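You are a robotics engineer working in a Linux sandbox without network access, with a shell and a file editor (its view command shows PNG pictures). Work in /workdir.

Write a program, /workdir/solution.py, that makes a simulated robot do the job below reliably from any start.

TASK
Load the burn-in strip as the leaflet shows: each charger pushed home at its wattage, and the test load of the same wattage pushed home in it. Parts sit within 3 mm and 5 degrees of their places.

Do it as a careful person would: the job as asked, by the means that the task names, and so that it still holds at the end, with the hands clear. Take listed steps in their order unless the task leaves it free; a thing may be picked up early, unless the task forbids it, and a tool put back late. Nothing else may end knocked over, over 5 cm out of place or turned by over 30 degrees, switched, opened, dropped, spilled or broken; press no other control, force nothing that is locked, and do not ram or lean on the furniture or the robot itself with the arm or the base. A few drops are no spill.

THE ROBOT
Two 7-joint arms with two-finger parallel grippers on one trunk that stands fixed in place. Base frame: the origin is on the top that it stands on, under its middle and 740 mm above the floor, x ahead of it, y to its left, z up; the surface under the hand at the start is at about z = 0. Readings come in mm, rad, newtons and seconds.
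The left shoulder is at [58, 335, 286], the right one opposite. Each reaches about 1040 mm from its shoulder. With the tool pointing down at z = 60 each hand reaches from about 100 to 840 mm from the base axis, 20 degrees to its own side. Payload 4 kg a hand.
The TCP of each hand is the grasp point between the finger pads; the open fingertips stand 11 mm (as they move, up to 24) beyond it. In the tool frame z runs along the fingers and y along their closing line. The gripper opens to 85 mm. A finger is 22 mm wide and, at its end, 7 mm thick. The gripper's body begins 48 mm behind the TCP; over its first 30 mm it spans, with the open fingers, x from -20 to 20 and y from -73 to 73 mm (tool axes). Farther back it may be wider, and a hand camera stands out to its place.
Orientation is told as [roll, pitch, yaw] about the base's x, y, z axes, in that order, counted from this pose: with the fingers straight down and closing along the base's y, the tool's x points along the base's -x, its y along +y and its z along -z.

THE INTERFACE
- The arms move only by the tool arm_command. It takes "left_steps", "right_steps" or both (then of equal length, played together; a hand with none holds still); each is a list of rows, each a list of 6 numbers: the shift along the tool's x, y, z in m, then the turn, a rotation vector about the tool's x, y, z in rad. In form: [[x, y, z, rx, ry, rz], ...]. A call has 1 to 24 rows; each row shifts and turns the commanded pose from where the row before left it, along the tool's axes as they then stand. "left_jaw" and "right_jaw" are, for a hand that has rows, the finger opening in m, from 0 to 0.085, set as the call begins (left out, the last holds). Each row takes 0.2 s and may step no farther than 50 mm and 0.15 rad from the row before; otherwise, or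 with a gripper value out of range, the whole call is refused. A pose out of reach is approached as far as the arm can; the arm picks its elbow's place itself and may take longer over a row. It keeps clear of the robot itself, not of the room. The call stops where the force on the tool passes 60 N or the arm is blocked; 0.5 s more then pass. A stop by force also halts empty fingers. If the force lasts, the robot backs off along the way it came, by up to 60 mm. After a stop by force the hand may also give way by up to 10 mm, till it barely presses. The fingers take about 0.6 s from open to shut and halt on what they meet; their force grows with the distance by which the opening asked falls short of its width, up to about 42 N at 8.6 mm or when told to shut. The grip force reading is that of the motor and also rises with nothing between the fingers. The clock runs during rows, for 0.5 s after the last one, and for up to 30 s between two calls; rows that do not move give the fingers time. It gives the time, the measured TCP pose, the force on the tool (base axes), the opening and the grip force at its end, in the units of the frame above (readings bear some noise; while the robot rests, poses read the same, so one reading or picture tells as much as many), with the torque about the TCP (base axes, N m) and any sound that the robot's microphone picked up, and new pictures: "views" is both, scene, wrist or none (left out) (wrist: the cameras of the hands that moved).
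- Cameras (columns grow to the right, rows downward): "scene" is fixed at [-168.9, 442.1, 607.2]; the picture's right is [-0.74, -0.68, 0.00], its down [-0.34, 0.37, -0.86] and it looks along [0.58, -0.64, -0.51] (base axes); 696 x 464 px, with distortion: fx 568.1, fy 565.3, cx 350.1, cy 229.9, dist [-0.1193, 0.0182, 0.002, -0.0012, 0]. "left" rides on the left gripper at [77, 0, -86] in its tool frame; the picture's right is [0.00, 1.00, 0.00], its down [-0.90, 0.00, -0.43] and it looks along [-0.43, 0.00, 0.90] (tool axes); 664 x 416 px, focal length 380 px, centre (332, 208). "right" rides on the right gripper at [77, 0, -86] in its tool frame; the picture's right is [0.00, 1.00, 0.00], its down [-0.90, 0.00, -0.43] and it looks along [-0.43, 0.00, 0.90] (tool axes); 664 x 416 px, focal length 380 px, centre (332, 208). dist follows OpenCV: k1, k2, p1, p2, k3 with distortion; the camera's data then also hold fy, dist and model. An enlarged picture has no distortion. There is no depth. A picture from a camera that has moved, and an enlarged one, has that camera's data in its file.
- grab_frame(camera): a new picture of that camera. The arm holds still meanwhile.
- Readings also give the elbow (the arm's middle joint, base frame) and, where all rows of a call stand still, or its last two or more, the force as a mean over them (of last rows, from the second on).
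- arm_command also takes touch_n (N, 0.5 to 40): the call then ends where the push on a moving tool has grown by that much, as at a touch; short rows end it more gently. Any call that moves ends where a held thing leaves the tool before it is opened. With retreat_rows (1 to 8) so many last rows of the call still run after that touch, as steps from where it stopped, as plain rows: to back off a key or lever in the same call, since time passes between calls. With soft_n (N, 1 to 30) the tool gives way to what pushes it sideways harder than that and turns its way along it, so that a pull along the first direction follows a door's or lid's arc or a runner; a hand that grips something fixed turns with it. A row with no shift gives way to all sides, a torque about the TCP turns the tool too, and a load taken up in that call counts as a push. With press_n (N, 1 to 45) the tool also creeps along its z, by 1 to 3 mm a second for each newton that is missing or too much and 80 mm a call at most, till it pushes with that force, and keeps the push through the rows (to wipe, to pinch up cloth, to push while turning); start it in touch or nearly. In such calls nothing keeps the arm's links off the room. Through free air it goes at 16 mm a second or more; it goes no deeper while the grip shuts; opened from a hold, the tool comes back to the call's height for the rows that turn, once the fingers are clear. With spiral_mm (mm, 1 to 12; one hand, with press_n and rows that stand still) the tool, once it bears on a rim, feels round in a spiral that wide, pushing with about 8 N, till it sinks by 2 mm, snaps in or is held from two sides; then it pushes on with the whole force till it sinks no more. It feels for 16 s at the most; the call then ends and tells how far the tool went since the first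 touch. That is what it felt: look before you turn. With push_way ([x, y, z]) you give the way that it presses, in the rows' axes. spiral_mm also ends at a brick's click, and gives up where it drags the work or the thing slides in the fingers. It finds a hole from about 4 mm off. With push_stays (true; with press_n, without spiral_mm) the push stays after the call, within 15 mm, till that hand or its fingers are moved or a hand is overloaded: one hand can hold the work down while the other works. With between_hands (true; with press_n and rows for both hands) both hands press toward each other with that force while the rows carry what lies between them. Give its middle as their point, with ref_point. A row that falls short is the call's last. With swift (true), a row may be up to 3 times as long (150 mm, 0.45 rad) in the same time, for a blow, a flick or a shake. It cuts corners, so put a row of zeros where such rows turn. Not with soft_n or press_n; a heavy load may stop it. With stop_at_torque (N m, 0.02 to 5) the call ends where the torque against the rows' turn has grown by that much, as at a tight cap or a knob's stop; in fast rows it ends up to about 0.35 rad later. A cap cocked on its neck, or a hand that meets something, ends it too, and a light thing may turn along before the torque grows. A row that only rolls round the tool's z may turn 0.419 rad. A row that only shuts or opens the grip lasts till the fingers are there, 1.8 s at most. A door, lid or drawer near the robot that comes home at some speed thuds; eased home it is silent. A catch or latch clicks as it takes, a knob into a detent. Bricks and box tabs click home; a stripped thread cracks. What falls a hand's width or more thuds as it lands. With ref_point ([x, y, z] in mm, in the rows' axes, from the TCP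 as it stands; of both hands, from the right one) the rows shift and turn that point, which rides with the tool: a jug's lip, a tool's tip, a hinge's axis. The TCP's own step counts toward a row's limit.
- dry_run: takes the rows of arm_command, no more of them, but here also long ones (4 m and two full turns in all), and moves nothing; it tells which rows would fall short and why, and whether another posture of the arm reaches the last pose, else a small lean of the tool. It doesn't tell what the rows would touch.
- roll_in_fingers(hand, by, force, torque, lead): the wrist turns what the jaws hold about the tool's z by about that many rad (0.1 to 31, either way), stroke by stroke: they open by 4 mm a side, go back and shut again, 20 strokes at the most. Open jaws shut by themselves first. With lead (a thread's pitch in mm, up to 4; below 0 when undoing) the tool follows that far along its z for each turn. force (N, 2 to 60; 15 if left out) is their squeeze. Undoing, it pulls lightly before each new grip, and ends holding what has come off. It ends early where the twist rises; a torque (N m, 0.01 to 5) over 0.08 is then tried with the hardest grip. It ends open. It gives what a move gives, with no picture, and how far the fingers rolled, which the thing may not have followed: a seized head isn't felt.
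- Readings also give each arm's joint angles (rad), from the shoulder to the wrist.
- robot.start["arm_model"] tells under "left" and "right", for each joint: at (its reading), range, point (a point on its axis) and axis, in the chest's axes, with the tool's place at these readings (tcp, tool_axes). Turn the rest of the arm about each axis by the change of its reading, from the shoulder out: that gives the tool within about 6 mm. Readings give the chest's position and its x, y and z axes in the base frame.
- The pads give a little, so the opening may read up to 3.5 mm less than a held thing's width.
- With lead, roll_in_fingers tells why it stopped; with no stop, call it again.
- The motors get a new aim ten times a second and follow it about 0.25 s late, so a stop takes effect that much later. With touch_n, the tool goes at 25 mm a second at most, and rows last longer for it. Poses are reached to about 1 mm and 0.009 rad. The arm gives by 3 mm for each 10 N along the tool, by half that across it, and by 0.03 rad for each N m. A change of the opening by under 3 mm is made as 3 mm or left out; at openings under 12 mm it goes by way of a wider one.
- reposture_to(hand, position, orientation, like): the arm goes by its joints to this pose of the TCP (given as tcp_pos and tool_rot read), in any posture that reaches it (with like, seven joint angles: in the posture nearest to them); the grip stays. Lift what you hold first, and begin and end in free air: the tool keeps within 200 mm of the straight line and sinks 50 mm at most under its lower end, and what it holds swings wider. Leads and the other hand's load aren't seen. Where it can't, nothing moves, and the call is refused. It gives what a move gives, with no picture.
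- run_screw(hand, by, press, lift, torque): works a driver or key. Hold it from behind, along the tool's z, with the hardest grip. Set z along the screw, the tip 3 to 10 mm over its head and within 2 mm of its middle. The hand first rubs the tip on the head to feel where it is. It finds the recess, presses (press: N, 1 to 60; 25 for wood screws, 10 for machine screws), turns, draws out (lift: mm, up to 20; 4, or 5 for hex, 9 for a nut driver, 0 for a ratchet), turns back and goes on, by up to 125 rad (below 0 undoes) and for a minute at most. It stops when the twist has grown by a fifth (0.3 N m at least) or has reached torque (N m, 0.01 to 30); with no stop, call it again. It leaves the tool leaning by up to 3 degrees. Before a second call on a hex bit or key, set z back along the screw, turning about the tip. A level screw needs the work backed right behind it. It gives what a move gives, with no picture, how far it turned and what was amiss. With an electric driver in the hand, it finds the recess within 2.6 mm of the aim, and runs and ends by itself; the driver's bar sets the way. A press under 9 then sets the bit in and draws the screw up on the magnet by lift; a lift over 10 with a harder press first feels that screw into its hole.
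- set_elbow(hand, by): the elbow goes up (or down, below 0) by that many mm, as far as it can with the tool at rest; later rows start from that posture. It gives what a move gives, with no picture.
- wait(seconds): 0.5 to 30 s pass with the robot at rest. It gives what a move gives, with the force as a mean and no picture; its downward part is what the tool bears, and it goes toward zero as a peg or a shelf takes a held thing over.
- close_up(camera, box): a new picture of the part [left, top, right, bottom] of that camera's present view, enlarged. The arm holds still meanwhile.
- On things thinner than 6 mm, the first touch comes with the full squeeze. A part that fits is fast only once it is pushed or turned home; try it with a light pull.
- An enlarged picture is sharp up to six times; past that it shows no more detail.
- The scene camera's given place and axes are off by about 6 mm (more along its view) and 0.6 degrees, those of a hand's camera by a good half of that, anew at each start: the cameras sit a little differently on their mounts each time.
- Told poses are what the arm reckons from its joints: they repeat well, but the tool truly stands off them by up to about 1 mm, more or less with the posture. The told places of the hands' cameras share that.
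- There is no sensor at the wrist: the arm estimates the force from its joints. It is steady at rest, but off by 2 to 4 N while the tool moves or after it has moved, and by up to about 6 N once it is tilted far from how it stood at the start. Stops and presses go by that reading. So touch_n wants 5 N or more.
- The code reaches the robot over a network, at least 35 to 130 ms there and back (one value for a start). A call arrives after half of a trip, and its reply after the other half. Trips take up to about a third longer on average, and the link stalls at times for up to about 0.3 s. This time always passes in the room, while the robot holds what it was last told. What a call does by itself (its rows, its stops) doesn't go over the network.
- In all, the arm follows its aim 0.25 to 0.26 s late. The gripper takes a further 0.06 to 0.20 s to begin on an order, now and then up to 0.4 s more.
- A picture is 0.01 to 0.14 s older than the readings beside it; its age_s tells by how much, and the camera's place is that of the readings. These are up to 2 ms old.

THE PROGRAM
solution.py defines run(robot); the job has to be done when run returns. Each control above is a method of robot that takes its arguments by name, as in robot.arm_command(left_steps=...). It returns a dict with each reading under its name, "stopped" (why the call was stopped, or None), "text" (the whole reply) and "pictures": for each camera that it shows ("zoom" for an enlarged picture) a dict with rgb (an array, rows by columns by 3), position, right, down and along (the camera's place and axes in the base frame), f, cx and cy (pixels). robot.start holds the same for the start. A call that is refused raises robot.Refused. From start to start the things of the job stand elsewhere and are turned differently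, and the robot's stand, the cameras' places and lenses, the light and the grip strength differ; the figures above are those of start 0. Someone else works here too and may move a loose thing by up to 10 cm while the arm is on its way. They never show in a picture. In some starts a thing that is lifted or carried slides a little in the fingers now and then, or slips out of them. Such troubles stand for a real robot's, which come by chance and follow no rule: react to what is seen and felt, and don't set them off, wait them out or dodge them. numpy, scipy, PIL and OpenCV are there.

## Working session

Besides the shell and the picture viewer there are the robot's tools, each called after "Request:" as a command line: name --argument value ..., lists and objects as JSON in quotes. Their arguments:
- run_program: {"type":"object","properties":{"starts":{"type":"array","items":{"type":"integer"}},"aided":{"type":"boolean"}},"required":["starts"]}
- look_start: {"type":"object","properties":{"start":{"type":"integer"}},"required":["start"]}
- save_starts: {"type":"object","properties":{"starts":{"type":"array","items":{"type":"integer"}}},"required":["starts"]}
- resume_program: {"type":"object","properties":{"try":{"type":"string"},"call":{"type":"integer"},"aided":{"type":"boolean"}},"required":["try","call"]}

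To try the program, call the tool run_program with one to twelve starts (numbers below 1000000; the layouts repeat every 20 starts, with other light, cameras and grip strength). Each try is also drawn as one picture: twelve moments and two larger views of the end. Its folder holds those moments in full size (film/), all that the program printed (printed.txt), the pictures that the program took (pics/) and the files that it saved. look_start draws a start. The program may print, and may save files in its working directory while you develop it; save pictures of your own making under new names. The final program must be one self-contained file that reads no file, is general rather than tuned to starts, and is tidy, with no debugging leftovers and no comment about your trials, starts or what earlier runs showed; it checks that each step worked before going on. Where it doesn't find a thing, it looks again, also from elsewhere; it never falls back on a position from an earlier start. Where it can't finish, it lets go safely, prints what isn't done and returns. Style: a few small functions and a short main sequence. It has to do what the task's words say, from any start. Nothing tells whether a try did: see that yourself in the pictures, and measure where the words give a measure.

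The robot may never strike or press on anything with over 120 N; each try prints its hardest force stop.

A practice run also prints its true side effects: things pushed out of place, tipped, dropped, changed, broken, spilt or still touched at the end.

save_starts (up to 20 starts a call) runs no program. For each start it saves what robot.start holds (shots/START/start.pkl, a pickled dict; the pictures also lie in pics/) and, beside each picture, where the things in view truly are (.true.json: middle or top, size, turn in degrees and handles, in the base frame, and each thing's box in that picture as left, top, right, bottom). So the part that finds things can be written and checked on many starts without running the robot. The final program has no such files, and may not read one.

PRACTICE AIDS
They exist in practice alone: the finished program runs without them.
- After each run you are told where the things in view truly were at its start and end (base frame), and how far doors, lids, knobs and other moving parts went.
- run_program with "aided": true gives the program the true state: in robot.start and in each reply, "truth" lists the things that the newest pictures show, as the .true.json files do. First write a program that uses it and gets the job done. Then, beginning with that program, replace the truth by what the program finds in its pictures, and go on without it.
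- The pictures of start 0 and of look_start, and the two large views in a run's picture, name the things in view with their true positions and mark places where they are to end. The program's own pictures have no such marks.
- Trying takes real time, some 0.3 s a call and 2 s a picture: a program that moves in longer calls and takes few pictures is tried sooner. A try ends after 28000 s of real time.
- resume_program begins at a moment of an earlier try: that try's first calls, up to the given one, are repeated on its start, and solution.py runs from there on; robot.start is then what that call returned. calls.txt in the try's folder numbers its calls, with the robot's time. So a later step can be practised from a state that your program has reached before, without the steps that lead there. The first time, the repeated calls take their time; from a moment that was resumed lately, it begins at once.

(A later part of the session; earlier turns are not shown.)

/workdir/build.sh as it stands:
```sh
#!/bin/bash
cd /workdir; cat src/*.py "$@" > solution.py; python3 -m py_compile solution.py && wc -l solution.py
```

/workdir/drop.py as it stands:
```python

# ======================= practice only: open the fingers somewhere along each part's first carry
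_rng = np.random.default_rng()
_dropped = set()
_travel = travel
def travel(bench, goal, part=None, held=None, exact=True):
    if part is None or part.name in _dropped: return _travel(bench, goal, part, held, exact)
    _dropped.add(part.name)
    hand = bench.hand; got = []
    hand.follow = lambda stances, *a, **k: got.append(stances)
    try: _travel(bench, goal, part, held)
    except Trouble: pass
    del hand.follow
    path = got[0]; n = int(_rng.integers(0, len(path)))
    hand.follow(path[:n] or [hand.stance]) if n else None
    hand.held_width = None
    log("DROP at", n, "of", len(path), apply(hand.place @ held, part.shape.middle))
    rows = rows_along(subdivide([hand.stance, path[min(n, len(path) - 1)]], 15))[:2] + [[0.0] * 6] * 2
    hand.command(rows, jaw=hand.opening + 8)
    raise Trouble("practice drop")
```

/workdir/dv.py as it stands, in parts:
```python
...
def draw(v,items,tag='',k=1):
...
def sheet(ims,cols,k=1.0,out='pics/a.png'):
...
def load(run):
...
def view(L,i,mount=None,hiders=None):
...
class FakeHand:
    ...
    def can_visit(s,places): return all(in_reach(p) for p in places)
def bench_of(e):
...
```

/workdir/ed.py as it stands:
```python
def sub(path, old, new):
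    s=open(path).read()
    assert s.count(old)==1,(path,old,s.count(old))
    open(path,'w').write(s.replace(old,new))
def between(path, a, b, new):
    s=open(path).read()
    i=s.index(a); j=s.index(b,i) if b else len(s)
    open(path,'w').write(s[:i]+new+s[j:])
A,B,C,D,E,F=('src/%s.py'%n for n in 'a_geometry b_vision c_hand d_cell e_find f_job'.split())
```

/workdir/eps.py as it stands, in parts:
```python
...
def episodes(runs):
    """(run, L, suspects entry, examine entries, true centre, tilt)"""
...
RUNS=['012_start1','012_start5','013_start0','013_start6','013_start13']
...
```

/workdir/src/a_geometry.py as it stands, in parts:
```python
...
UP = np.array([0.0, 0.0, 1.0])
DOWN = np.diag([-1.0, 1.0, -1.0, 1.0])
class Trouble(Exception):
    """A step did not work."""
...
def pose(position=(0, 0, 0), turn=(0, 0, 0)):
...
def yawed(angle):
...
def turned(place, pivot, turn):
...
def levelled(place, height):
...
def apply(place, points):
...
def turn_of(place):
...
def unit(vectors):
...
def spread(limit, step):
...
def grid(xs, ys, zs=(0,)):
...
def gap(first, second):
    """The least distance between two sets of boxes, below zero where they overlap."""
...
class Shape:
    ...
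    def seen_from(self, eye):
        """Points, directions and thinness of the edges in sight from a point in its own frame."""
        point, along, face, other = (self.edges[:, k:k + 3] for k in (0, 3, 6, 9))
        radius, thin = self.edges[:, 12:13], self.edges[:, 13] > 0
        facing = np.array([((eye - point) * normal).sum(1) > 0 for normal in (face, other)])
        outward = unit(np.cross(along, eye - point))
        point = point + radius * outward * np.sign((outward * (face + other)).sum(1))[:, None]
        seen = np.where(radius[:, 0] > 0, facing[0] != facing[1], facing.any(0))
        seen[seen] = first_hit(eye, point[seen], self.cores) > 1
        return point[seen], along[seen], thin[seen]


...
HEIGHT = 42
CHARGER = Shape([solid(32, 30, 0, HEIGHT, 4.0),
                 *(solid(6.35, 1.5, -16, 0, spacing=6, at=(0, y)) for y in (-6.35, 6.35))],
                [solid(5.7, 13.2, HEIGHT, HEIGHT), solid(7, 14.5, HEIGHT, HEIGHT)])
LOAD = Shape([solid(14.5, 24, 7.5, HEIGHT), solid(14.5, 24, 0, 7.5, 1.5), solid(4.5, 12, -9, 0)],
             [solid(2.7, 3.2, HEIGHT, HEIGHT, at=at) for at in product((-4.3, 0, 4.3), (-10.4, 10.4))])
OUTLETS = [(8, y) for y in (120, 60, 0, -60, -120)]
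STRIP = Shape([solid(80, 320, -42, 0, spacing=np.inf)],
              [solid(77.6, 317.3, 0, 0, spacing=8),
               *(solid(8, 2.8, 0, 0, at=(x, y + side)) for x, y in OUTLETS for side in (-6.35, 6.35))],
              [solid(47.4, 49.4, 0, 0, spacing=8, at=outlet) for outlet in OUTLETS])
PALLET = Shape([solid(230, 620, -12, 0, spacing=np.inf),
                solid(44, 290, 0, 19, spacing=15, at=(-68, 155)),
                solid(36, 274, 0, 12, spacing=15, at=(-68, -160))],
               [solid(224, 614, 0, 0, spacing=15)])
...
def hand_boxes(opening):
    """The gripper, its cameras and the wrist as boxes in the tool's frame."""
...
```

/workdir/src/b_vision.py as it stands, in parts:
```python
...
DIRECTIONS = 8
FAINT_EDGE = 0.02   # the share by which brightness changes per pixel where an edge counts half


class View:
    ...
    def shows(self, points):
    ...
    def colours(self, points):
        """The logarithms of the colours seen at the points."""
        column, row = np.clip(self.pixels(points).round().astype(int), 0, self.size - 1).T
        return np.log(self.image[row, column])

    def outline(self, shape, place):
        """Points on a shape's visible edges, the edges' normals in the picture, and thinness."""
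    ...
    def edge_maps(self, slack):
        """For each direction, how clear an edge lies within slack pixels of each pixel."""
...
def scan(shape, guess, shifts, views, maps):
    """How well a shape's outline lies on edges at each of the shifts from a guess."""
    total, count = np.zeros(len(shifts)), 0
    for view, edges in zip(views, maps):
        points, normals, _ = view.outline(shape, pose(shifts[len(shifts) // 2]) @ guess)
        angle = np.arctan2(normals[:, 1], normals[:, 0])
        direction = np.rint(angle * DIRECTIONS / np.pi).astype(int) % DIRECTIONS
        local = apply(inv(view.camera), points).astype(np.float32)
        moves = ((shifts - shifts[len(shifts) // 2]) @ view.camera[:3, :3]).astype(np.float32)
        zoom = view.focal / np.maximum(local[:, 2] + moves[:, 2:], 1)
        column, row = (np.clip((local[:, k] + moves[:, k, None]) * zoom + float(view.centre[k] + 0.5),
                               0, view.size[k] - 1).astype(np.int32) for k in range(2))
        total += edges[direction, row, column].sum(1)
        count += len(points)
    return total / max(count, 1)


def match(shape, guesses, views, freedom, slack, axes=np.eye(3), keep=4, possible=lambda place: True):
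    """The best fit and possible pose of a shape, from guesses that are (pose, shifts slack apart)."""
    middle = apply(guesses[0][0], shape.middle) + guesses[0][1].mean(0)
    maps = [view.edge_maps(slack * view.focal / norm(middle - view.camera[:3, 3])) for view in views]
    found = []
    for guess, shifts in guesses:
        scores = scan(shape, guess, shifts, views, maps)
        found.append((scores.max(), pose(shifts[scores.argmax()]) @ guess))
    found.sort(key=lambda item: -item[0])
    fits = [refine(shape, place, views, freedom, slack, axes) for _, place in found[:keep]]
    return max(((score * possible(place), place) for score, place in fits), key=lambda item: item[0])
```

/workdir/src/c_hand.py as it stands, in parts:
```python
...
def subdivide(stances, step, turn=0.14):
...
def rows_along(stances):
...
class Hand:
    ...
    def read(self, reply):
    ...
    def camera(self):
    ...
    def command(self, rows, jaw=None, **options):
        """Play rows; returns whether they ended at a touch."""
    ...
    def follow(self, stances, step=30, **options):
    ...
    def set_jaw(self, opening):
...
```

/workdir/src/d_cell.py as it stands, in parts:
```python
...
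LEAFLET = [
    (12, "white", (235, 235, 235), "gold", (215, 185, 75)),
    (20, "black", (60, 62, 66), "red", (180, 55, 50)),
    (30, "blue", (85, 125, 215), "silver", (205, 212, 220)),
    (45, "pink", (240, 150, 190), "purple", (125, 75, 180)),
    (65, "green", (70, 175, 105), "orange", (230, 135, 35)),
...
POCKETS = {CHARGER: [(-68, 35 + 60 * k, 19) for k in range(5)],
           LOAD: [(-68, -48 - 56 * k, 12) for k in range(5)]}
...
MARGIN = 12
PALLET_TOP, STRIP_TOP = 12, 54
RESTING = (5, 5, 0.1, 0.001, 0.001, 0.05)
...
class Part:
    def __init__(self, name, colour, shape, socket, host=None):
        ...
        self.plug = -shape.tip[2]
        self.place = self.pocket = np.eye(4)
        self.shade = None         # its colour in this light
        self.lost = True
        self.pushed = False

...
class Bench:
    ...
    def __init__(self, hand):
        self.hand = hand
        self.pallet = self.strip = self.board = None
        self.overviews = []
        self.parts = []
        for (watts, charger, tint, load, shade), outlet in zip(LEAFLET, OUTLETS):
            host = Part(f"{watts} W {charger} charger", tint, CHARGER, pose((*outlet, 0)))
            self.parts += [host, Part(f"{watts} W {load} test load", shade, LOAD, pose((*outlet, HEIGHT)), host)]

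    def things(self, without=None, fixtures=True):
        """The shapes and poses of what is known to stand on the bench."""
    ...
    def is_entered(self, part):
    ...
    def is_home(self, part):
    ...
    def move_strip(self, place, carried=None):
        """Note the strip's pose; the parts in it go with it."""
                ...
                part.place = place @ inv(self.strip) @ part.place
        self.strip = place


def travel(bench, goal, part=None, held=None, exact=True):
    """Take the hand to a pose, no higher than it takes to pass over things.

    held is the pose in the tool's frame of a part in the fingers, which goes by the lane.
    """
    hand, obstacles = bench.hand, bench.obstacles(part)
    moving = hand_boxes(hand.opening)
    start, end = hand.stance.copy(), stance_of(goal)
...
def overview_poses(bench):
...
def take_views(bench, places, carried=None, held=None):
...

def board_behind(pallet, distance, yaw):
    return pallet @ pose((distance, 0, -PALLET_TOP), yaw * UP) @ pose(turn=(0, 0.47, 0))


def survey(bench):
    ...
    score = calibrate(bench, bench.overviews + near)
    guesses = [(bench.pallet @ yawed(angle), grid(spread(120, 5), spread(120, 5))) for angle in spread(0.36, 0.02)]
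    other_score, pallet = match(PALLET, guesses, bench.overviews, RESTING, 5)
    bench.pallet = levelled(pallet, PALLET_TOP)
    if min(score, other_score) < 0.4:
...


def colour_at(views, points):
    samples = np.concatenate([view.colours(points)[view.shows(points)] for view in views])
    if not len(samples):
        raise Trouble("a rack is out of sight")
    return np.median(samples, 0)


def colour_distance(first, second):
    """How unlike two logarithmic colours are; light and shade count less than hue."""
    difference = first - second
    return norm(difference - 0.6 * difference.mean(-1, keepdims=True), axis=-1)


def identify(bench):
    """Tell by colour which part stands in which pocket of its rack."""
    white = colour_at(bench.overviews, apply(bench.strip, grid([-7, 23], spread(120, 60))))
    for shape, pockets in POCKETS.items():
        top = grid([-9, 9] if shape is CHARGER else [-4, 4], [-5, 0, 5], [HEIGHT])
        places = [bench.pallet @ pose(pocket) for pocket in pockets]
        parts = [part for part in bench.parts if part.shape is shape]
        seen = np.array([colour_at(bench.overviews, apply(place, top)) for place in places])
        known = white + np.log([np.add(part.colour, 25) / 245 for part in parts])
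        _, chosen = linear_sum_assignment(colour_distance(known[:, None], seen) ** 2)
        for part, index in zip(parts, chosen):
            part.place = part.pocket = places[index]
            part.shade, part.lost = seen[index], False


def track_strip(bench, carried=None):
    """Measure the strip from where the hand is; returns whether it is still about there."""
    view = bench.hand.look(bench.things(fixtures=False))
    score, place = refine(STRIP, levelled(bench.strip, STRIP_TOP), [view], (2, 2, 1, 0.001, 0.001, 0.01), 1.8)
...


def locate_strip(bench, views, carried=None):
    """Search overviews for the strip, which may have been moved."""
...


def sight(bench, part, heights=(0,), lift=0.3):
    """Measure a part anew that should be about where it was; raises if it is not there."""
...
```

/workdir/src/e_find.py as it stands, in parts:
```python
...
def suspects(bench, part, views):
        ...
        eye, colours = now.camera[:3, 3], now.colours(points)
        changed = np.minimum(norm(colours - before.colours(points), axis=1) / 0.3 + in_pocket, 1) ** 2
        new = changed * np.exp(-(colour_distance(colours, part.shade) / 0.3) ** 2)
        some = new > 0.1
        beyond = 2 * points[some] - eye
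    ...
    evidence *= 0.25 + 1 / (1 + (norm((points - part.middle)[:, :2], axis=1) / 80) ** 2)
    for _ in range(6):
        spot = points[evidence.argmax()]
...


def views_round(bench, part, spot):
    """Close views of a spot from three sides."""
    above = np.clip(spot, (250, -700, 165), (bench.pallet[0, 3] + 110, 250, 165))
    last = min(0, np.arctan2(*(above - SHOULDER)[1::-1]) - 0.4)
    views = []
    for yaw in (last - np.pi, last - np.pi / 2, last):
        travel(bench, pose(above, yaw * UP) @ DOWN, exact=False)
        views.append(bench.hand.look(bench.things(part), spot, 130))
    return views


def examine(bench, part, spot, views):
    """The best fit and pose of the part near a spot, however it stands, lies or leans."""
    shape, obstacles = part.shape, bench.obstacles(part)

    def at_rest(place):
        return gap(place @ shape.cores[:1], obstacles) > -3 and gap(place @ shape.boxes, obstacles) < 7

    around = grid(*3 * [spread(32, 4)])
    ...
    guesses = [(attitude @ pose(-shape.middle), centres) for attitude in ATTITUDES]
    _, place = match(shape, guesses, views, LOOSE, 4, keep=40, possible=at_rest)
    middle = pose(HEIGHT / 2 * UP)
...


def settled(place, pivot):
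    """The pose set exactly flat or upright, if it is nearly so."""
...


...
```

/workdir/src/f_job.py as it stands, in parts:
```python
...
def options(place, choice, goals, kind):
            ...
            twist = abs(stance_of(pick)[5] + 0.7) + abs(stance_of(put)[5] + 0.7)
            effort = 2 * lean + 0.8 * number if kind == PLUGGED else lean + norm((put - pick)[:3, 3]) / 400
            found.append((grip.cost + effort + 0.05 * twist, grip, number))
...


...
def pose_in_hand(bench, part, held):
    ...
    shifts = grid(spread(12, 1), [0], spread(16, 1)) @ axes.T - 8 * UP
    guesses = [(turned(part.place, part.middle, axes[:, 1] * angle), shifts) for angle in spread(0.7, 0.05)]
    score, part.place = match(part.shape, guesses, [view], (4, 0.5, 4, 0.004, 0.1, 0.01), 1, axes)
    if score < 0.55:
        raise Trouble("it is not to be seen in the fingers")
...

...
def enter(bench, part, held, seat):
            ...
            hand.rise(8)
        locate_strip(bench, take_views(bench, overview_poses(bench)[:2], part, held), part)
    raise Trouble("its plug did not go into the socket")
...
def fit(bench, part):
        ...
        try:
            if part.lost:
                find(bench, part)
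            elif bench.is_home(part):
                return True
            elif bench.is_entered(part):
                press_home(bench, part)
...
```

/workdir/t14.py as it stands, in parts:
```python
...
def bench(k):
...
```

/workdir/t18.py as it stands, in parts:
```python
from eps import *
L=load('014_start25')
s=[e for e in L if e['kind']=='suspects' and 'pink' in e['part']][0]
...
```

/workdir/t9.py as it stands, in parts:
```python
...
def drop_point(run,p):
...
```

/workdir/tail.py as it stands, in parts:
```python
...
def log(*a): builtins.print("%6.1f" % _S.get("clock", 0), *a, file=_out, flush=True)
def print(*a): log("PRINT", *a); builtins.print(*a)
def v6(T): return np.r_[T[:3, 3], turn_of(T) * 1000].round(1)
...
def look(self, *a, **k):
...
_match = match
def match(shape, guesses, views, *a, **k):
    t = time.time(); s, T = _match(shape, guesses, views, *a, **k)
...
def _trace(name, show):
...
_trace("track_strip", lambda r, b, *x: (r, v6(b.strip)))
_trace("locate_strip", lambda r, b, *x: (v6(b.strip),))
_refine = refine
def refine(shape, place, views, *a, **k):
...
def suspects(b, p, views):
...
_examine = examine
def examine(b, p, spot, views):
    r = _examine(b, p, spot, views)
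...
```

View /workdir/pics/a.png

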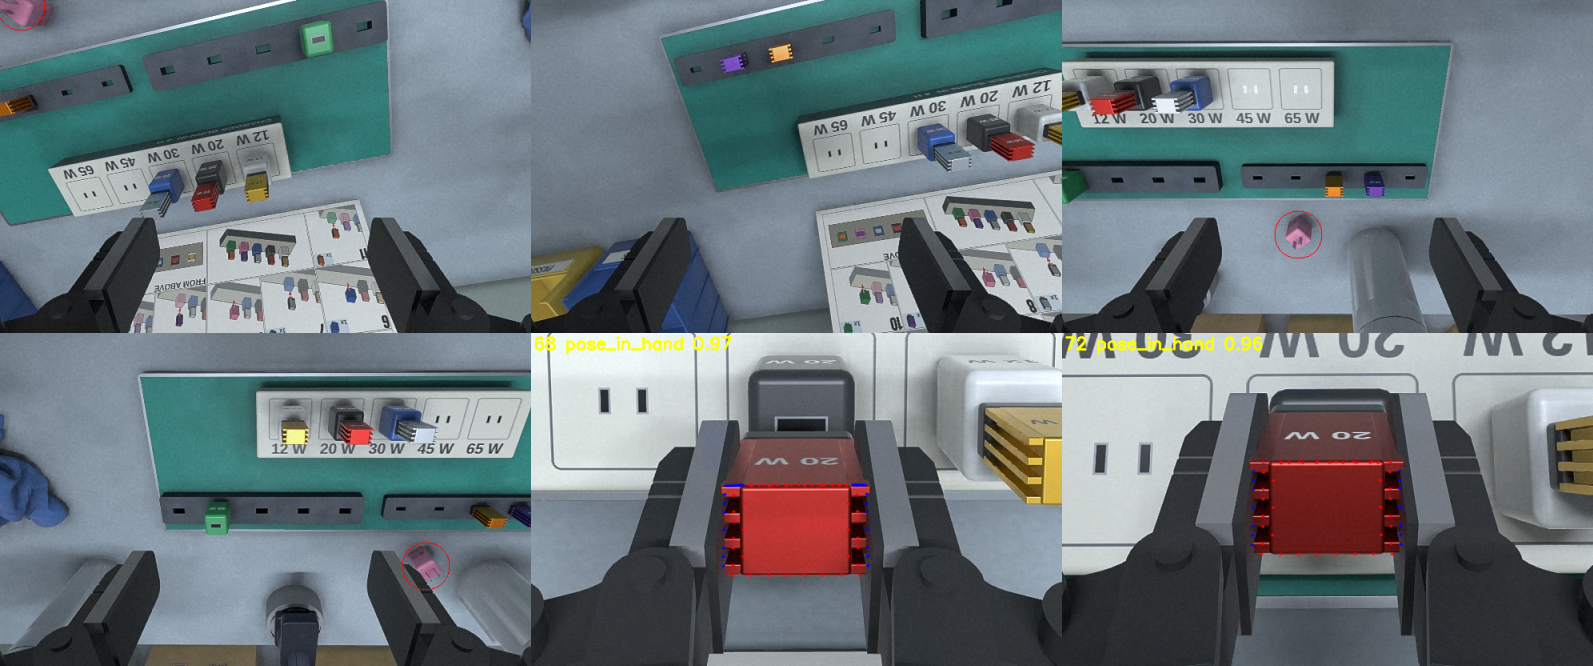

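```bash
cd /workdir && for r in 014_start21 014_start28 012_start1 012_start5; do grep -B2 -m1 "left the tool" runs/$r/out.txt | sed -E 's/ j \[[^]]*\] e \[[^]]*\]//; s/ +/ /g' | cut -c1-120; done; grep -h POSE_IN_HAND runs/014_*/out.txt | sed -E 's/[][]/ /g' | awk '{a=$8<0?-$8:$8; d=sqrt($4^2+$6^2); if (a>2.5||d>3.5) printf "(%s %s %s) ",$4,$6,$8; n++} END{print n}'
```

```text
 426.9 cmd pick r 9 [ 264.9 -359.3 61. ] [-0. 0.17 -0.01] F [0.3 1.7 0.8] 40.3
 428.2 cmd set_jaw r 2 [ 264.9 -359.2 61. ] [-0. 0.17 -0.01] F [0.3 1.7 0.8] 23.9
 430.6 cmd pick r 5 [ 263.3 -360.3 95.7] [-0. 0.17 -0. ] F [ 0.3 -0.3 0.2] 0.0 stopped in row 5 (right hand): the held t
 397.2 cmd set_jaw r 2 [262.7 166.2 69.4] [ 0. 0. -1.57] F [ 0.2 0.9 -1.5] 31.9
 399.6 cmd pick r 6 [262.5 165.6 110.3] [-0.01 0.01 -1.57] F [ 0.4 1.5 -2.8] 31.9
 401.9 cmd travel r 21 [314.3 26.1 122.6] [ 0. 0.01 -1.57] F [ 1. 0.9 -0.8] 0.0 stopped in row 9 (right hand): the held 
 329.4 cmd set_jaw r 2 [ 265.9 -415.6 61.5] [ 0. 0.17 -0. ] F [-0.1 -1.4 0.3] 24.0
 330.9 cmd pick r 5 [ 266. -415.4 96. ] [ 0. 0.17 -0. ] F [ 0.4 -0.8 -2.1] 24.0
 333.0 cmd travel r 15 [ 318. -277.5 106.9] [ 0. 0.17 -0. ] F [ 0.2 -2.5 0.2] 0.0 stopped in row 8 (right hand): the hel
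 99.3 cmd set_jaw r 2 [ 214.8 -204.5 62. ] [ 0. 0.17 -0.01] F [-0.2 -1.8 -0.2] 24.0
 100.9 cmd pick r 5 [ 215.2 -204.2 96.1] [-0. 0.17 -0.01] F [ 0.1 -2.4 -0.9] 24.0
 104.2 cmd travel r 17 [294.4 22.8 167.7] [0. 0.17 0. ] F [-0.3 -1.5 0.9] 0.0 stopped in row 14 (right hand): the held t
(-0.75 5.72 0.25) (-1.61 4.55 0.2) (-15.93 -2.98 -17.12) (-16.43 -3.12 -16.93) (15.7 4.01 17.2) (-16.12 -2.41 -16.77) (-5.87 -3. -6.99) (20.41 8.69 24.61) (-14.54 -5.69 -17.53) (-0.88 4.25 0.55) (-2.29 3.31 0.66) (-17.43 -6.32 -19.9) (18. 5.15 19.41) (-17.04 -3.52 -18.42) (19.52 2.82 19.09) (-18.01 -3.88 -18.69) (-6.82 -2.1 -7.29) (5.43 2.9 6.92) 254
```

```bash
cd /workdir && cat > e4.py <<'EOF'
from ed import *
sub(B,'''    """How well a shape's outline lies on edges at each of the shifts from a guess."""
    total, count = np.zeros(len(shifts)), 0
''','''    """How much of a shape's outline lies on edges at each of the shifts from a guess."""
    total = np.zeros(len(shifts))
''')
sub(B,'''        total += edges[direction, row, column].sum(1)
        count += len(points)
    return total / max(count, 1)
''','''        total += edges[direction, row, column].sum(1) - CHANCE * len(points)
    return total
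''')
sub(B,'''where an edge counts half
''','''where an edge counts half
CHANCE = 0.4        # how well an outline fits in a wrong place
''')
sub(B,'''    fits = [refine(shape, place, views, freedom, slack, axes) for _, place in found[:keep]]
    return max(((score * possible(place), place) for score, place in fits), key=lambda item: item[0])''',
'''    fits = [refine(shape, place, views, freedom, slack, axes) for _, place in found[:keep]]
    fits = [(score * possible(place), place) for score, place in fits]
    sizes = [sum(view.shows(view.outline(shape, place)[0]).sum() for view in views) for _, place in fits]
    return fits[np.argmax([(score - CHANCE) * max(size, 12) for (score, _), size in zip(fits, sizes)])]''')
EOF
python3 e4.py; cat > t19.py <<'EOF'
from dv import *
import sys
runs=['014_start%d'%k for k in range(20,32)]+['013_start6','013_start13']
for run in runs[int(sys.argv[1])::2]:
    L=load(run);out=[];dev=[];sc=[]
    for m in L:
        if m['kind']!='match' or m['tag']!='pose_in_hand': continue
        e=L[m['views'][0]];v=view(L,m['views'][0],hiders=m['hiders'][0]);shape=globals()[m['shape']];G=m['guess'];axes=e['tool'][:3,:3];mid=apply(G,shape.middle)
        shifts = grid(spread(12, 1), [0], spread(16, 1)) @ axes.T - 8 * UP
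        guesses = [(turned(G, mid, axes[:, 1] * angle), shifts) for angle in spread(0.7, 0.05)]
        s,T=match(shape, guesses, [v], (4, 0.5, 4, 0.004, 0.1, 0.01), 1, axes)
        a=np.degrees(turn_of(T@inv(G))@axes[:,1]);o=np.degrees(turn_of(m['place']@inv(G))@axes[:,1]);sc.append(s)
        if abs(a)>2 or abs(o)>2: out.append('%d:%.0f>%.0f(%.2f)'%(v.id,o,a,s))
        else: dev.append(a)
    print(run[4:],len(sc),'min %.2f'%min(sc),'sd %.1f'%np.std(dev),*out,flush=True)
EOF
export OMP_NUM_THREADS=1 OPENBLAS_NUM_THREADS=1; (timeout 560 python3 t19.py 0 > o0.txt 2>&1 & timeout 560 python3 t19.py 1 > o1.txt 2>&1; wait); cat o0.txt o1.txt
```

```text
start20 21 min 0.89 sd 0.5 157:-1>-2(0.94)
start22 20 min 0.88 sd 0.6
start24 20 min 0.78 sd 0.6 72:-0>5(0.78)
start26 25 min 0.90 sd 0.4 36:-17>1(0.95) 40:17>17(0.95) 42:0>-17(0.93) 166:-17>1(0.93) 170:-7>17(0.94) 172:25>24(0.95) 174:-18>0(0.95)
start28 20 min 0.89 sd 0.6 72:-1>-2(0.90)
start30 20 min 0.85 sd 0.5
start6 14 min 0.90 sd 0.5 218:-20>0(0.93)
start21 20 min 0.87 sd 0.6
start23 20 min 0.87 sd 0.5
start25 20 min 0.86 sd 0.6 68:-17>-17(0.96) 72:-1>17(0.95) 74:-0>18(0.95) 76:0>18(0.95)
start27 20 min 0.84 sd 0.6
start29 20 min 0.89 sd 0.4
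start31 28 min 0.82 sd 0.5 104:-20>0(0.93) 106:19>19(0.95) 136:-18>-1(0.91) 140:-0>19(0.91) 142:19>19(0.95) 172:-19>1(0.91) 176:-7>19(0.96) 178:7>-22(0.83) 180:-0>21(0.92)
start13 26 min 0.81 sd 0.7 35:8>8(0.93) 39:-3>-0(0.94) 43:3>3(0.95) 55:-5>0(0.94) 59:1>6(0.93) 66:-2>4(0.94) 70:1>6(0.93) 74:0>5(0.94) 78:0>4(0.95) 82:-0>4(0.94) 86:0>4(0.94) 90:-0>4(0.95) 97:-1>3(0.94) 101:0>6(0.94) 654:6>6(0.81) 679:11>-1(0.91) 683:-14>-12(0.87)
```

```bash
cd /workdir && cat > t20.py <<'EOF'
from dv import *
ims=[]
for run,k in (('014_start25',68),('014_start24',72),('014_start26',36)):
    L=load(run);m=[e for e in L if e['kind']=='match' and e['views']==[k]][0]
    e=L[k];v=view(L,k,hiders=m['hiders'][0]);shape=LOAD;G=m['guess'];axes=e['tool'][:3,:3];mid=apply(G,shape.middle)
    shifts = grid(spread(12, 1), [0], spread(16, 1)) @ axes.T - 8 * UP
    maps=[v.edge_maps(v.focal/norm(mid-v.camera[:3,3]))];s=''
    for angle in spread(.4,.1):
        g=turned(G,mid,axes[:,1]*angle);sc=scan(shape,g,shifts,[v],maps)
        q,T=refine(shape,pose(shifts[sc.argmax()])@g,[v],(4, 0.5, 4, 0.004, 0.1, 0.01), 1, axes)
        n=v.shows(v.outline(shape,T)[0])
        s+=' | %.1f scan %.0f -> %.0fdeg %.2f n%d/%d'%(angle,sc.max(),np.degrees(turn_of(T@inv(G))@axes[:,1]),q,n.sum(),len(n))
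        if abs(angle)<.01: ims.append(draw(v,[(shape,T)]))
    print(run,s)
sheet(ims,3,.8)
EOF
python3 t20.py
```

```text
014_start25  | -0.4 scan 37 -> -25deg 0.94 n64/93 | -0.3 scan 25 -> -17deg 0.97 n53/93 | -0.2 scan 21 -> -10deg 0.86 n52/92 | -0.1 scan 29 -> -9deg 0.88 n51/91 | -0.0 scan 43 -> 0deg 0.95 n53/93 | 0.1 scan 36 -> 5deg 0.84 n54/93 | 0.2 scan 29 -> 13deg 0.71 n79/93 | 0.3 scan 35 -> 19deg 0.72 n84/97 | 0.4 scan 32 -> 22deg 0.67 n82/99
014_start24  | -0.4 scan 20 -> -24deg 0.59 n51/91 | -0.3 scan 20 -> -17deg 0.66 n54/91 | -0.2 scan 30 -> -14deg 0.68 n51/91 | -0.1 scan 37 -> -5deg 0.80 n54/93 | -0.0 scan 46 -> -0deg 0.91 n53/93 | 0.1 scan 43 -> 3deg 0.79 n57/97 | 0.2 scan 40 -> 9deg 0.67 n82/99 | 0.3 scan 38 -> 15deg 0.62 n61/99 | 0.4 scan 36 -> 23deg 0.53 n78/101
014_start26  | -0.4 scan 35 -> -20deg 0.94 n34/50 | -0.3 scan 26 -> -17deg 0.96 n53/93 | -0.2 scan 21 -> -12deg 0.73 n51/91 | -0.1 scan 34 -> -8deg 0.84 n51/91 | -0.0 scan 45 -> 1deg 0.95 n52/91 | 0.1 scan 39 -> 4deg 0.79 n54/93 | 0.2 scan 32 -> 7deg 0.70 n53/93 | 0.3 scan 29 -> 18deg 0.70 n81/97 | 0.4 scan 28 -> 21deg 0.57 n65/99
```

View /workdir/pics/a.png

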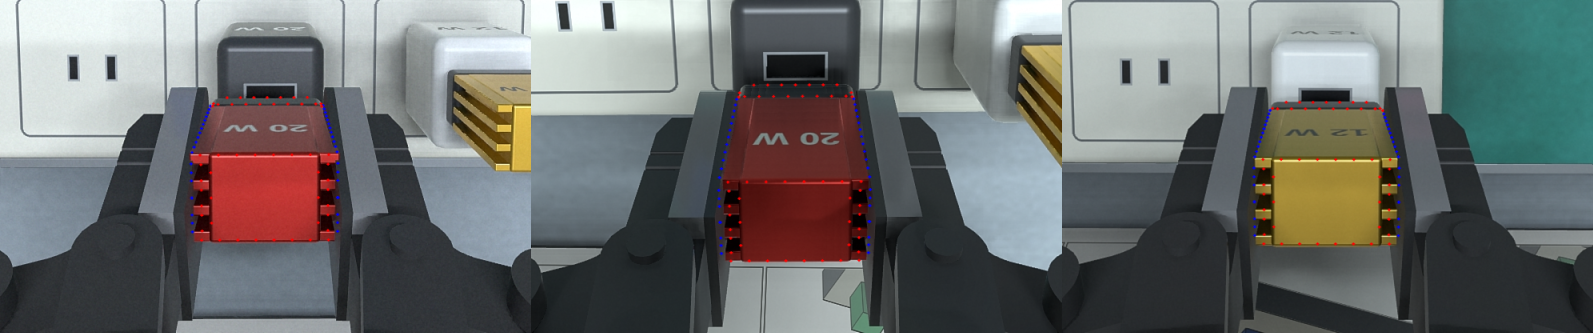

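```bash
cd /workdir && cat > e5.py <<'EOF'
from ed import *
sub(A,'''        facing = np.array([((eye - point) * normal).sum(1) > 0 for normal in (face, other)])
''','''        facing = np.array([(unit(eye - point) * normal).sum(1) for normal in (face, other)])
''')
sub(A,'''        seen = np.where(radius[:, 0] > 0, facing[0] != facing[1], facing.any(0))
''','''        seen = (facing.max(0) > 0.1) & ((radius[:, 0] == 0) | (facing.min(0) < 0))
''')
between(B,'def match(',None,'''def match(shape, guesses, views, freedom, slack, axes=np.eye(3), keep=4, prior=lambda place: 1):
    """The best fit and pose of a shape, from guesses that are (pose, shifts slack apart)."""
    middle = apply(guesses[0][0], shape.middle) + guesses[0][1].mean(0)
    maps = [view.edge_maps(slack * view.focal / norm(middle - view.camera[:3, 3])) for view in views]
    found, fits = [], []
    for guess, shifts in guesses:
        scores = scan(shape, guess, shifts, views, maps)
        found.append((scores.max(), pose(shifts[scores.argmax()]) @ guess))
    for _, place in sorted(found, key=lambda item: -item[0])[:keep]:
        score, place = refine(shape, place, views, freedom, slack, axes)
        score *= prior(place)
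        size = sum(view.shows(view.outline(shape, place)[0]).sum() for view in views)
        fits.append((score * size / (size + 12), score, place))
    return max(fits, key=lambda item: item[0])[1:]
''')
s=open(E).read().replace('possible=at_rest','prior=at_rest');open(E,'w').write(s)
sub(F,'''    guesses = [(turned(part.place, part.middle, axes[:, 1] * angle), shifts) for angle in spread(0.7, 0.05)]
    score, part.place = match(part.shape, guesses, [view], (4, 0.5, 4, 0.004, 0.1, 0.01), 1, axes)
''','''    guesses = [(turned(part.place, part.middle, axes[:, 1] * angle), shifts) for angle in spread(0.5, 0.05)]
    score, part.place = match(part.shape, guesses, [view], (4, 0.5, 4, 0.004, 0.1, 0.01), 1, axes,
                              prior=lambda place: 1 - 0.3 * norm(turn_of(inv(hand.place @ held) @ place)))
''')
sub('t19.py','spread(0.7, 0.05)]','spread(0.5, 0.05)]')
sub('t19.py',', 1, axes)',', 1, axes,prior=lambda T:1-.3*norm(turn_of(inv(G)@T)))')
EOF
python3 e5.py; export OMP_NUM_THREADS=1 OPENBLAS_NUM_THREADS=1; (timeout 560 python3 t19.py 0 > o0.txt 2>&1 & timeout 560 python3 t19.py 1 > o1.txt 2>&1; wait); cat o0.txt o1.txt
```

```text
start20 21 min 0.89 sd 0.5
start22 20 min 0.87 sd 0.6
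start24 20 min 0.86 sd 0.6
start26 25 min 0.83 sd 0.4 36:-17>1(0.95) 40:17>17(0.87) 166:-17>1(0.92) 170:-7>17(0.85) 172:25>24(0.83) 174:-18>0(0.95)
start28 20 min 0.88 sd 0.6 72:-1>-2(0.89)
start30 20 min 0.85 sd 0.6
start6 14 min 0.90 sd 0.4 218:-20>0(0.93)
start21 20 min 0.86 sd 0.5
start23 20 min 0.87 sd 0.5
start25 20 min 0.86 sd 0.6 68:-17>0(0.95) 72:-1>17(0.87) 74:-0>18(0.86) 76:0>18(0.87)
start27 20 min 0.84 sd 0.6
start29 20 min 0.89 sd 0.4
start31 28 min 0.80 sd 0.4 104:-20>0(0.93) 106:19>19(0.85) 136:-18>-1(0.91) 140:-0>19(0.86) 142:19>19(0.85) 172:-19>1(0.90) 176:-7>19(0.86) 178:7>27(0.80) 180:-0>20(0.82)
start13 26 min 0.78 sd 0.7 35:8>4(0.92) 39:-3>-4(0.93) 43:3>-1(0.95) 47:-0>-3(0.95) 51:0>-5(0.91) 55:-5>-2(0.94) 66:-2>0(0.96) 654:6>0(0.78) 679:11>-7(0.85) 683:-14>-1(0.91)
```

```bash
cd /workdir && cat > e6.py <<'EOF'
from ed import *
sub(B,'''        """The logarithms of the colours seen at the points."""
''','')
sub(B,'return np.log(self.image[row, column])','return self.image[row, column]')
between(D,'def colour_at(','def track_strip(','''def colour_at(views, points):
    """The colour of some points, from the half of their sightings that has the least gloss."""
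    samples = np.concatenate([view.colours(points)[view.shows(points)] for view in views])
    if not len(samples):
        raise Trouble("a rack is out of sight")
    return np.median(samples[samples.sum(1) <= np.median(samples.sum(1))], 0)


def tint(colours):
    """Colours, as shares of white, by hue and brightness: hues lie on a circle, greys in its middle."""
    brightness = colours.max(-1, keepdims=True)
    hue = colours @ np.array([[1, 0], [-0.5, 0.866], [-0.5, -0.866]]) / brightness
    return np.concatenate([hue / np.maximum(norm(hue, axis=-1, keepdims=True), 0.22), 0.6 * np.log(brightness)], -1)


def identify(bench):
    """Tell by colour which part stands in which pocket of its rack."""
    bench.white = colour_at(bench.overviews, apply(bench.strip, grid([-7, 23], spread(120, 60))))
    for shape, pockets in POCKETS.items():
        top = grid([-9, 9] if shape is CHARGER else [-4, 4], [-5, 0, 5], [HEIGHT])
        places = [bench.pallet @ pose(pocket) for pocket in pockets]
        parts = [part for part in bench.parts if part.shape is shape]
        seen = tint(np.array([colour_at(bench.overviews, apply(place, top)) for place in places]) / bench.white)
        known = tint(np.array([part.colour for part in parts]) / 220 + 0.1)
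        _, chosen = linear_sum_assignment(norm(known[:, None] - seen, axis=2) ** 2)
        for part, index in zip(parts, chosen):
            part.place = part.pocket = places[index]
            part.tint, part.lost = seen[index], False


''')
sub(D,'self.shade = None         # its colour in this light','self.tint = None          # how it looks in this light')
sub(D,'self.pallet = self.strip = self.board = None','self.pallet = self.strip = self.board = self.white = None')
sub(D,'''        for (watts, charger, tint, load, shade), outlet in zip(LEAFLET, OUTLETS):
            host = Part(f"{watts} W {charger} charger", tint, CHARGER, pose((*outlet, 0)))
            self.parts += [host, Part(f"{watts} W {load} test load", shade, LOAD, pose((*outlet, HEIGHT)), host)]''',
'''        for (watts, charger, charger_colour, load, load_colour), outlet in zip(LEAFLET, OUTLETS):
            host = Part(f"{watts} W {charger} charger", charger_colour, CHARGER, pose((*outlet, 0)))
            guest = Part(f"{watts} W {load} test load", load_colour, LOAD, pose((*outlet, HEIGHT)), host)
            self.parts += [host, guest]''')
sub(E,'''        changed = np.minimum(norm(colours - before.colours(points), axis=1) / 0.3 + in_pocket, 1) ** 2
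        new = changed * np.exp(-(colour_distance(colours, part.shade) / 0.3) ** 2)
''','''        changed = np.minimum(norm(np.log(colours / before.colours(points)), axis=1) / 0.3 + in_pocket, 1) ** 2
        new = changed * np.exp(-(norm(tint(colours / bench.white) - part.tint, axis=1) / 0.45) ** 2)
''')
EOF
python3 e6.py; cat > t21.py <<'EOF'
from eps import *
from t9 import drop_point
import sys,itertools
def shades(L):
    V=[i for i,e in enumerate(L) if e['kind']=='view' and e['tag']=='take_views'][:4]
    e=[e for e in L if e['kind']=='plan'][0];b,p=bench_of(e)
    b.overviews=[view(L,i,mount=e['state']['mount']) for i in V];identify(b);return b
if sys.argv[1]=='id':
  for run in ['014_start%d'%k for k in range(20,32)]+RUNS:
    b=shades(load(run));m=[]
    for shape in POCKETS:
        P=[p for p in b.parts if p.shape is shape];known=tint(np.array([p.colour for p in P])/220+.1);C=norm(known[:,None]-np.array([p.tint for p in P]),axis=2)**2
        c=sorted(C[range(5),list(q)].sum() for q in itertools.permutations(range(5)));m+=['%.2f/%.2f'%(c[0],c[1])]
    print(run[4:],[int(round(apply(inv(b.pallet),p.middle)[1],-1)) for p in b.parts],*m)
else:
  seen=set()
  for run,L,s,ex,c,tilt in episodes(RUNS+['014_start%d'%k for k in (21,25,26,28,31)]):
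    b,p=bench_of(s);b0=shades(L);b.white=b0.white;p.tint=[q.tint for q in b0.parts if q.name==p.name][0];b.overviews=b0.overviews
    if run=='012_start1' and 'green' in p.name or (run,p.name,tuple(c)) in seen: continue
    seen.add((run,p.name,tuple(c)))
    if run<'014' and norm(p.middle-apply(p.pocket,p.shape.middle))<5:
        d=drop_point(run,p);p.place=pose((c+[20,20,0] if d is None else d)-p.shape.middle)
    V=[view(L,i) for i in s['views']]
    print(s['part'].split()[2],*['%d'%norm(x-c) for x in list(suspects(b,p,V))[:3]],end=' | ',flush=True)
EOF
export OMP_NUM_THREADS=1 OPENBLAS_NUM_THREADS=1; (timeout 560 python3 t21.py id > o0.txt 2>&1 & timeout 560 python3 t21.py s > o1.txt 2>&1; wait); cat o0.txt o1.txt
```

```text
start20 [100, -100, 280, -270, 40, -50, 160, -220, 220, -160] 0.26/1.27 0.13/0.31
start21 [90, -100, 280, -270, 40, -50, 160, -220, 210, -160] 0.49/1.18 0.12/0.29
start22 [90, -100, 270, -270, 40, -50, 150, -220, 210, -160] 0.13/0.99 0.11/0.29
start23 [100, -100, 280, -270, 30, -50, 160, -220, 220, -160] 0.18/0.91 0.07/0.25
start24 [100, -100, 280, -270, 40, -50, 160, -220, 220, -160] 0.08/0.91 0.27/0.43
start25 [100, -100, 280, -270, 30, -50, 160, -220, 220, -160] 0.12/0.97 0.10/0.27
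start26 [100, -100, 280, -270, 40, -50, 160, -220, 220, -160] 0.11/0.82 0.13/0.29
start27 [100, -100, 280, -270, 40, -50, 160, -220, 220, -160] 0.13/0.94 0.08/0.26
start28 [100, -100, 270, -270, 40, -50, 160, -220, 220, -160] 0.14/0.95 0.15/0.31
start29 [100, -100, 280, -270, 40, -50, 160, -220, 220, -160] 0.13/0.99 0.12/0.27
start30 [100, -100, 280, -270, 30, -50, 160, -220, 210, -160] 0.35/1.05 0.09/0.28
start31 [90, -100, 280, -270, 40, -50, 160, -220, 220, -160] 0.16/0.87 0.08/0.27
start1 [90, -100, 280, -270, 40, -50, 160, -220, 210, -160] 0.43/1.16 0.74/0.84
start5 [100, -100, 280, -270, 40, -50, 160, -220, 220, -160] 0.20/0.94 0.10/0.27
start0 [100, -100, 280, -270, 40, -50, 160, -220, 220, -160] 0.15/0.88 0.08/0.30
start6 [100, -100, 280, -270, 40, -50, 160, -220, 220, -160] 0.12/0.85 0.13/0.31
start13 [100, -100, 280, -270, 40, -50, 160, -220, 220, -160] 0.10/0.84 0.16/0.32
purple 22 66 33 | gold 22 47 45 | white 22 117 89 | white 20 39 78 | black 16 193 192 | red 8 55 89 | blue 16 79 40 | silver 22 85 81 | pink 9 56 72 | pink 12 66 59 | green 8 39 61 | white 15 33 52 | gold 22 36 44 | black 31 34 35 | red 22 37 37 | blue 19 38 38 | silver 19 52 84 | silver 13 92 21 | pink 8 52 80 | green 5 66 41 | orange 22 52 38 | white 16 176 124 | gold 22 33 95 | black 18 44 46 | blue 19 39 53 | silver 7 117 107 | pink 7 79 37 | purple 12 76 85 | purple 8 74 77 | purple 8 66 158 | orange 19 63 42 | red 7 59 78 | red 8 43 95 | pink 10 129 30 | orange 22 43 66 | green 19 64 31 | orange 8 52 76 | 
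```

```bash
cd /workdir && cat > e7.py <<'EOF'
from ed import *
between(E,'def views_round(','def examine(','''def views_round(bench, part, spot):
    """Close views of a spot from several sides, each from as near as the arm can come."""
    hand, obstacles = bench.hand, bench.obstacles(part)
    stations = []
    for eighth in range(-7, 1):
        for distance in (0, 60, 120, 180):
            place = pose((*spot[:2], 170), eighth * np.pi / 4 * UP) @ DOWN @ pose((distance, 0, 0))
            if gap(place @ hand_boxes(85), obstacles) > MARGIN and hand.can_visit([place]):
                stations.append(place)
                break
    views = []
    for place in stations[::1 + (len(stations) > 4)]:
        travel(bench, place, exact=False)
        views.append(hand.look(bench.things(part), spot, 130))
    return views


''')
between(E,'def settled(',None,'''def settled(part, place):
    """A measured pose, turned least from how the part stood, and set flat or upright if it nearly is."""
    place = min((place, place @ yawed(np.pi)), key=lambda twin: norm(turn_of(inv(part.pocket) @ twin)))
    axis = place[:3, np.abs(place[2, :3]).argmax()]
    lean = np.cross(axis, UP) * np.sign(axis[2])
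    return turned(place, apply(place, part.shape.middle), lean) if norm(lean) < 0.1 else place


def find(bench, part):
    """Look over the bench for the part, and closely at each spot where it may be."""
    bench.hand.set_jaw(85)
    for _ in range(2):
        overviews = take_views(bench, overview_poses(bench))
        locate_fixtures(bench, overviews)
        for spot in suspects(bench, part, overviews):
            views = views_round(bench, part, spot)
            score, place = examine(bench, part, spot, views) if views else (0, None)
            if score > 0.56:
                part.place, part.lost = settled(part, place), False
                return True
    print(f"{part.name}: it is not to be found")
    return False

''')
sub(E,'for _ in range(6):','for _ in range(7):')
between(D,'def locate_strip(','def sight(','''def locate_fixtures(bench, views, carried=None):
    """Search overviews for the pallet and the strip, which may have been moved."""
    score, place = search(PALLET, bench.pallet, views)
    if score > 0.4:
        bench.move_pallet(levelled(place, PALLET_TOP))
    score, place = search(STRIP, levelled(bench.strip, STRIP_TOP), views)
    if score > 0.35:
        bench.move_strip(place, carried)


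''')
sub(D,'''def board_behind(''','''def search(shape, guess, views):
    """The best fit and pose of something flat on the bench, within a hand's width of a guess."""
    shifts = grid(spread(120, 4), spread(120, 4))
    return match(shape, [(guess @ yawed(angle), shifts) for angle in spread(0.6, 0.02)], views, RESTING, 4, keep=8)


def board_behind(''')
sub(D,'''    guesses = [(bench.pallet @ yawed(angle), grid(spread(120, 5), spread(120, 5))) for angle in spread(0.36, 0.02)]
    other_score, pallet = match(PALLET, guesses, bench.overviews, RESTING, 5)
''','''    other_score, pallet = search(PALLET, bench.pallet, bench.overviews)
''')
sub(D,'''        self.strip = place

''','''        self.strip = place

    def move_pallet(self, place):
        """Note the pallet's pose; all that stands on it goes with it."""
        move = place @ inv(self.pallet)
        for part in self.parts:
            part.place, part.pocket = move @ part.place, move @ part.pocket
        self.pallet, self.strip = place, move @ self.strip

''')
sub(F,'locate_strip(bench, take_views','locate_fixtures(bench, take_views')
sub(F,'0.8 * number if','3 * number if')
sub(F,'''            if part.lost:
                find(bench, part)
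            elif bench.is_home(part):
                return True
            elif bench.is_entered(part):''','''            if bench.is_home(part) or part.lost and not find(bench, part):
                break
            if bench.is_entered(part):''')
sub('tail.py','_trace("locate_strip", lambda r, b, *x: (v6(b.strip),))','_trace("locate_fixtures", lambda r, b, *x: (v6(b.strip), v6(b.pallet)))')
open('drop.py','w').write('''
# ======================= practice only: open the fingers somewhere along each part's first carry
_rng = np.random.default_rng()
_dropped = set()
_travel = travel
def travel(bench, goal, part=None, held=None, exact=True):
    if part is None or part.name in _dropped: return _travel(bench, goal, part, held, exact)
    _dropped.add(part.name)
    hand = bench.hand; got = []
    hand.follow = lambda stances, *a, **k: got.append(stances)
    try: _travel(bench, goal, part, held)
    except Trouble: pass
    del hand.follow
    path = got[0]; n = int(_rng.integers(len(path) // 4, len(path)))
    if _rng.random() < 0.4: n = max(1, len(path) - int(_rng.integers(2, 6)))
    hand.follow(path[:n])
    hand.held_width = None
    log("DROP at", n, "of", len(path), apply(hand.place @ held, part.shape.middle))
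    rows = rows_along(subdivide([hand.stance, *path[min(n, len(path) - 1):]], 30))[:4] + [[0.0] * 6] * 2
    hand.command(rows, jaw=hand.opening + 5)
    raise Trouble("practice drop")
''')
EOF
python3 e7.py; ./build.sh tail.py drop.py; cat > t22.py <<'EOF'
from dv import *
for run in ['014_start%d'%k for k in (21,25,26,30)]:
    L=load(run);e=[e for e in L if e['kind']=='plan'][0];b,p=bench_of(e)
    V=[i for i,x in enumerate(L) if x['kind']=='view' and x['tag']=='take_views'];
    for W in (V[:4],V[-4:],V[-4:-2]):
        if len(V)<8 and W!=V[:4]: continue
        t=time.time();s,T=search(PALLET,b.pallet@pose((30,-50,0),.1*UP),[view(L,i,mount=e['state']['mount']) for i in W]);print(run,'%.2f'%s,v6(inv(b.pallet)@T),'%.0fs'%(time.time()-t))
EOF
python3 t22.py
```

```text
1239 solution.py
014_start21 0.69 [-0.08 -0.02  0.02 -0.31 -1.19  0.15] 3s
014_start21 0.63 [ 0.43  0.11  0.19 -0.58 -0.34 -0.87] 3s
014_start21 0.71 [ 2.39  0.71 -0.04  0.17  0.42  1.2 ] 2s
014_start25 0.70 [-0.    0.01 -0.11 -0.69 -1.62 -0.01] 3s
014_start25 0.75 [ 0.53  0.27 -0.12 -0.1  -1.83 -0.36] 3s
014_start25 0.73 [ 0.6   0.3  -0.07  0.69  0.02  0.14] 2s
014_start26 0.71 [-0.03  0.02 -0.02 -1.69 -1.01 -0.12] 3s
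014_start26 0.77 [ 0.78  0.15 -0.15 -1.07 -2.42 -1.77] 3s
014_start26 0.72 [ 0.8   0.79 -0.1   1.82 -0.2   0.08] 2s
014_start30 0.69 [-0.02 -0.   -0.1  -0.65 -1.65  0.  ] 3s
```

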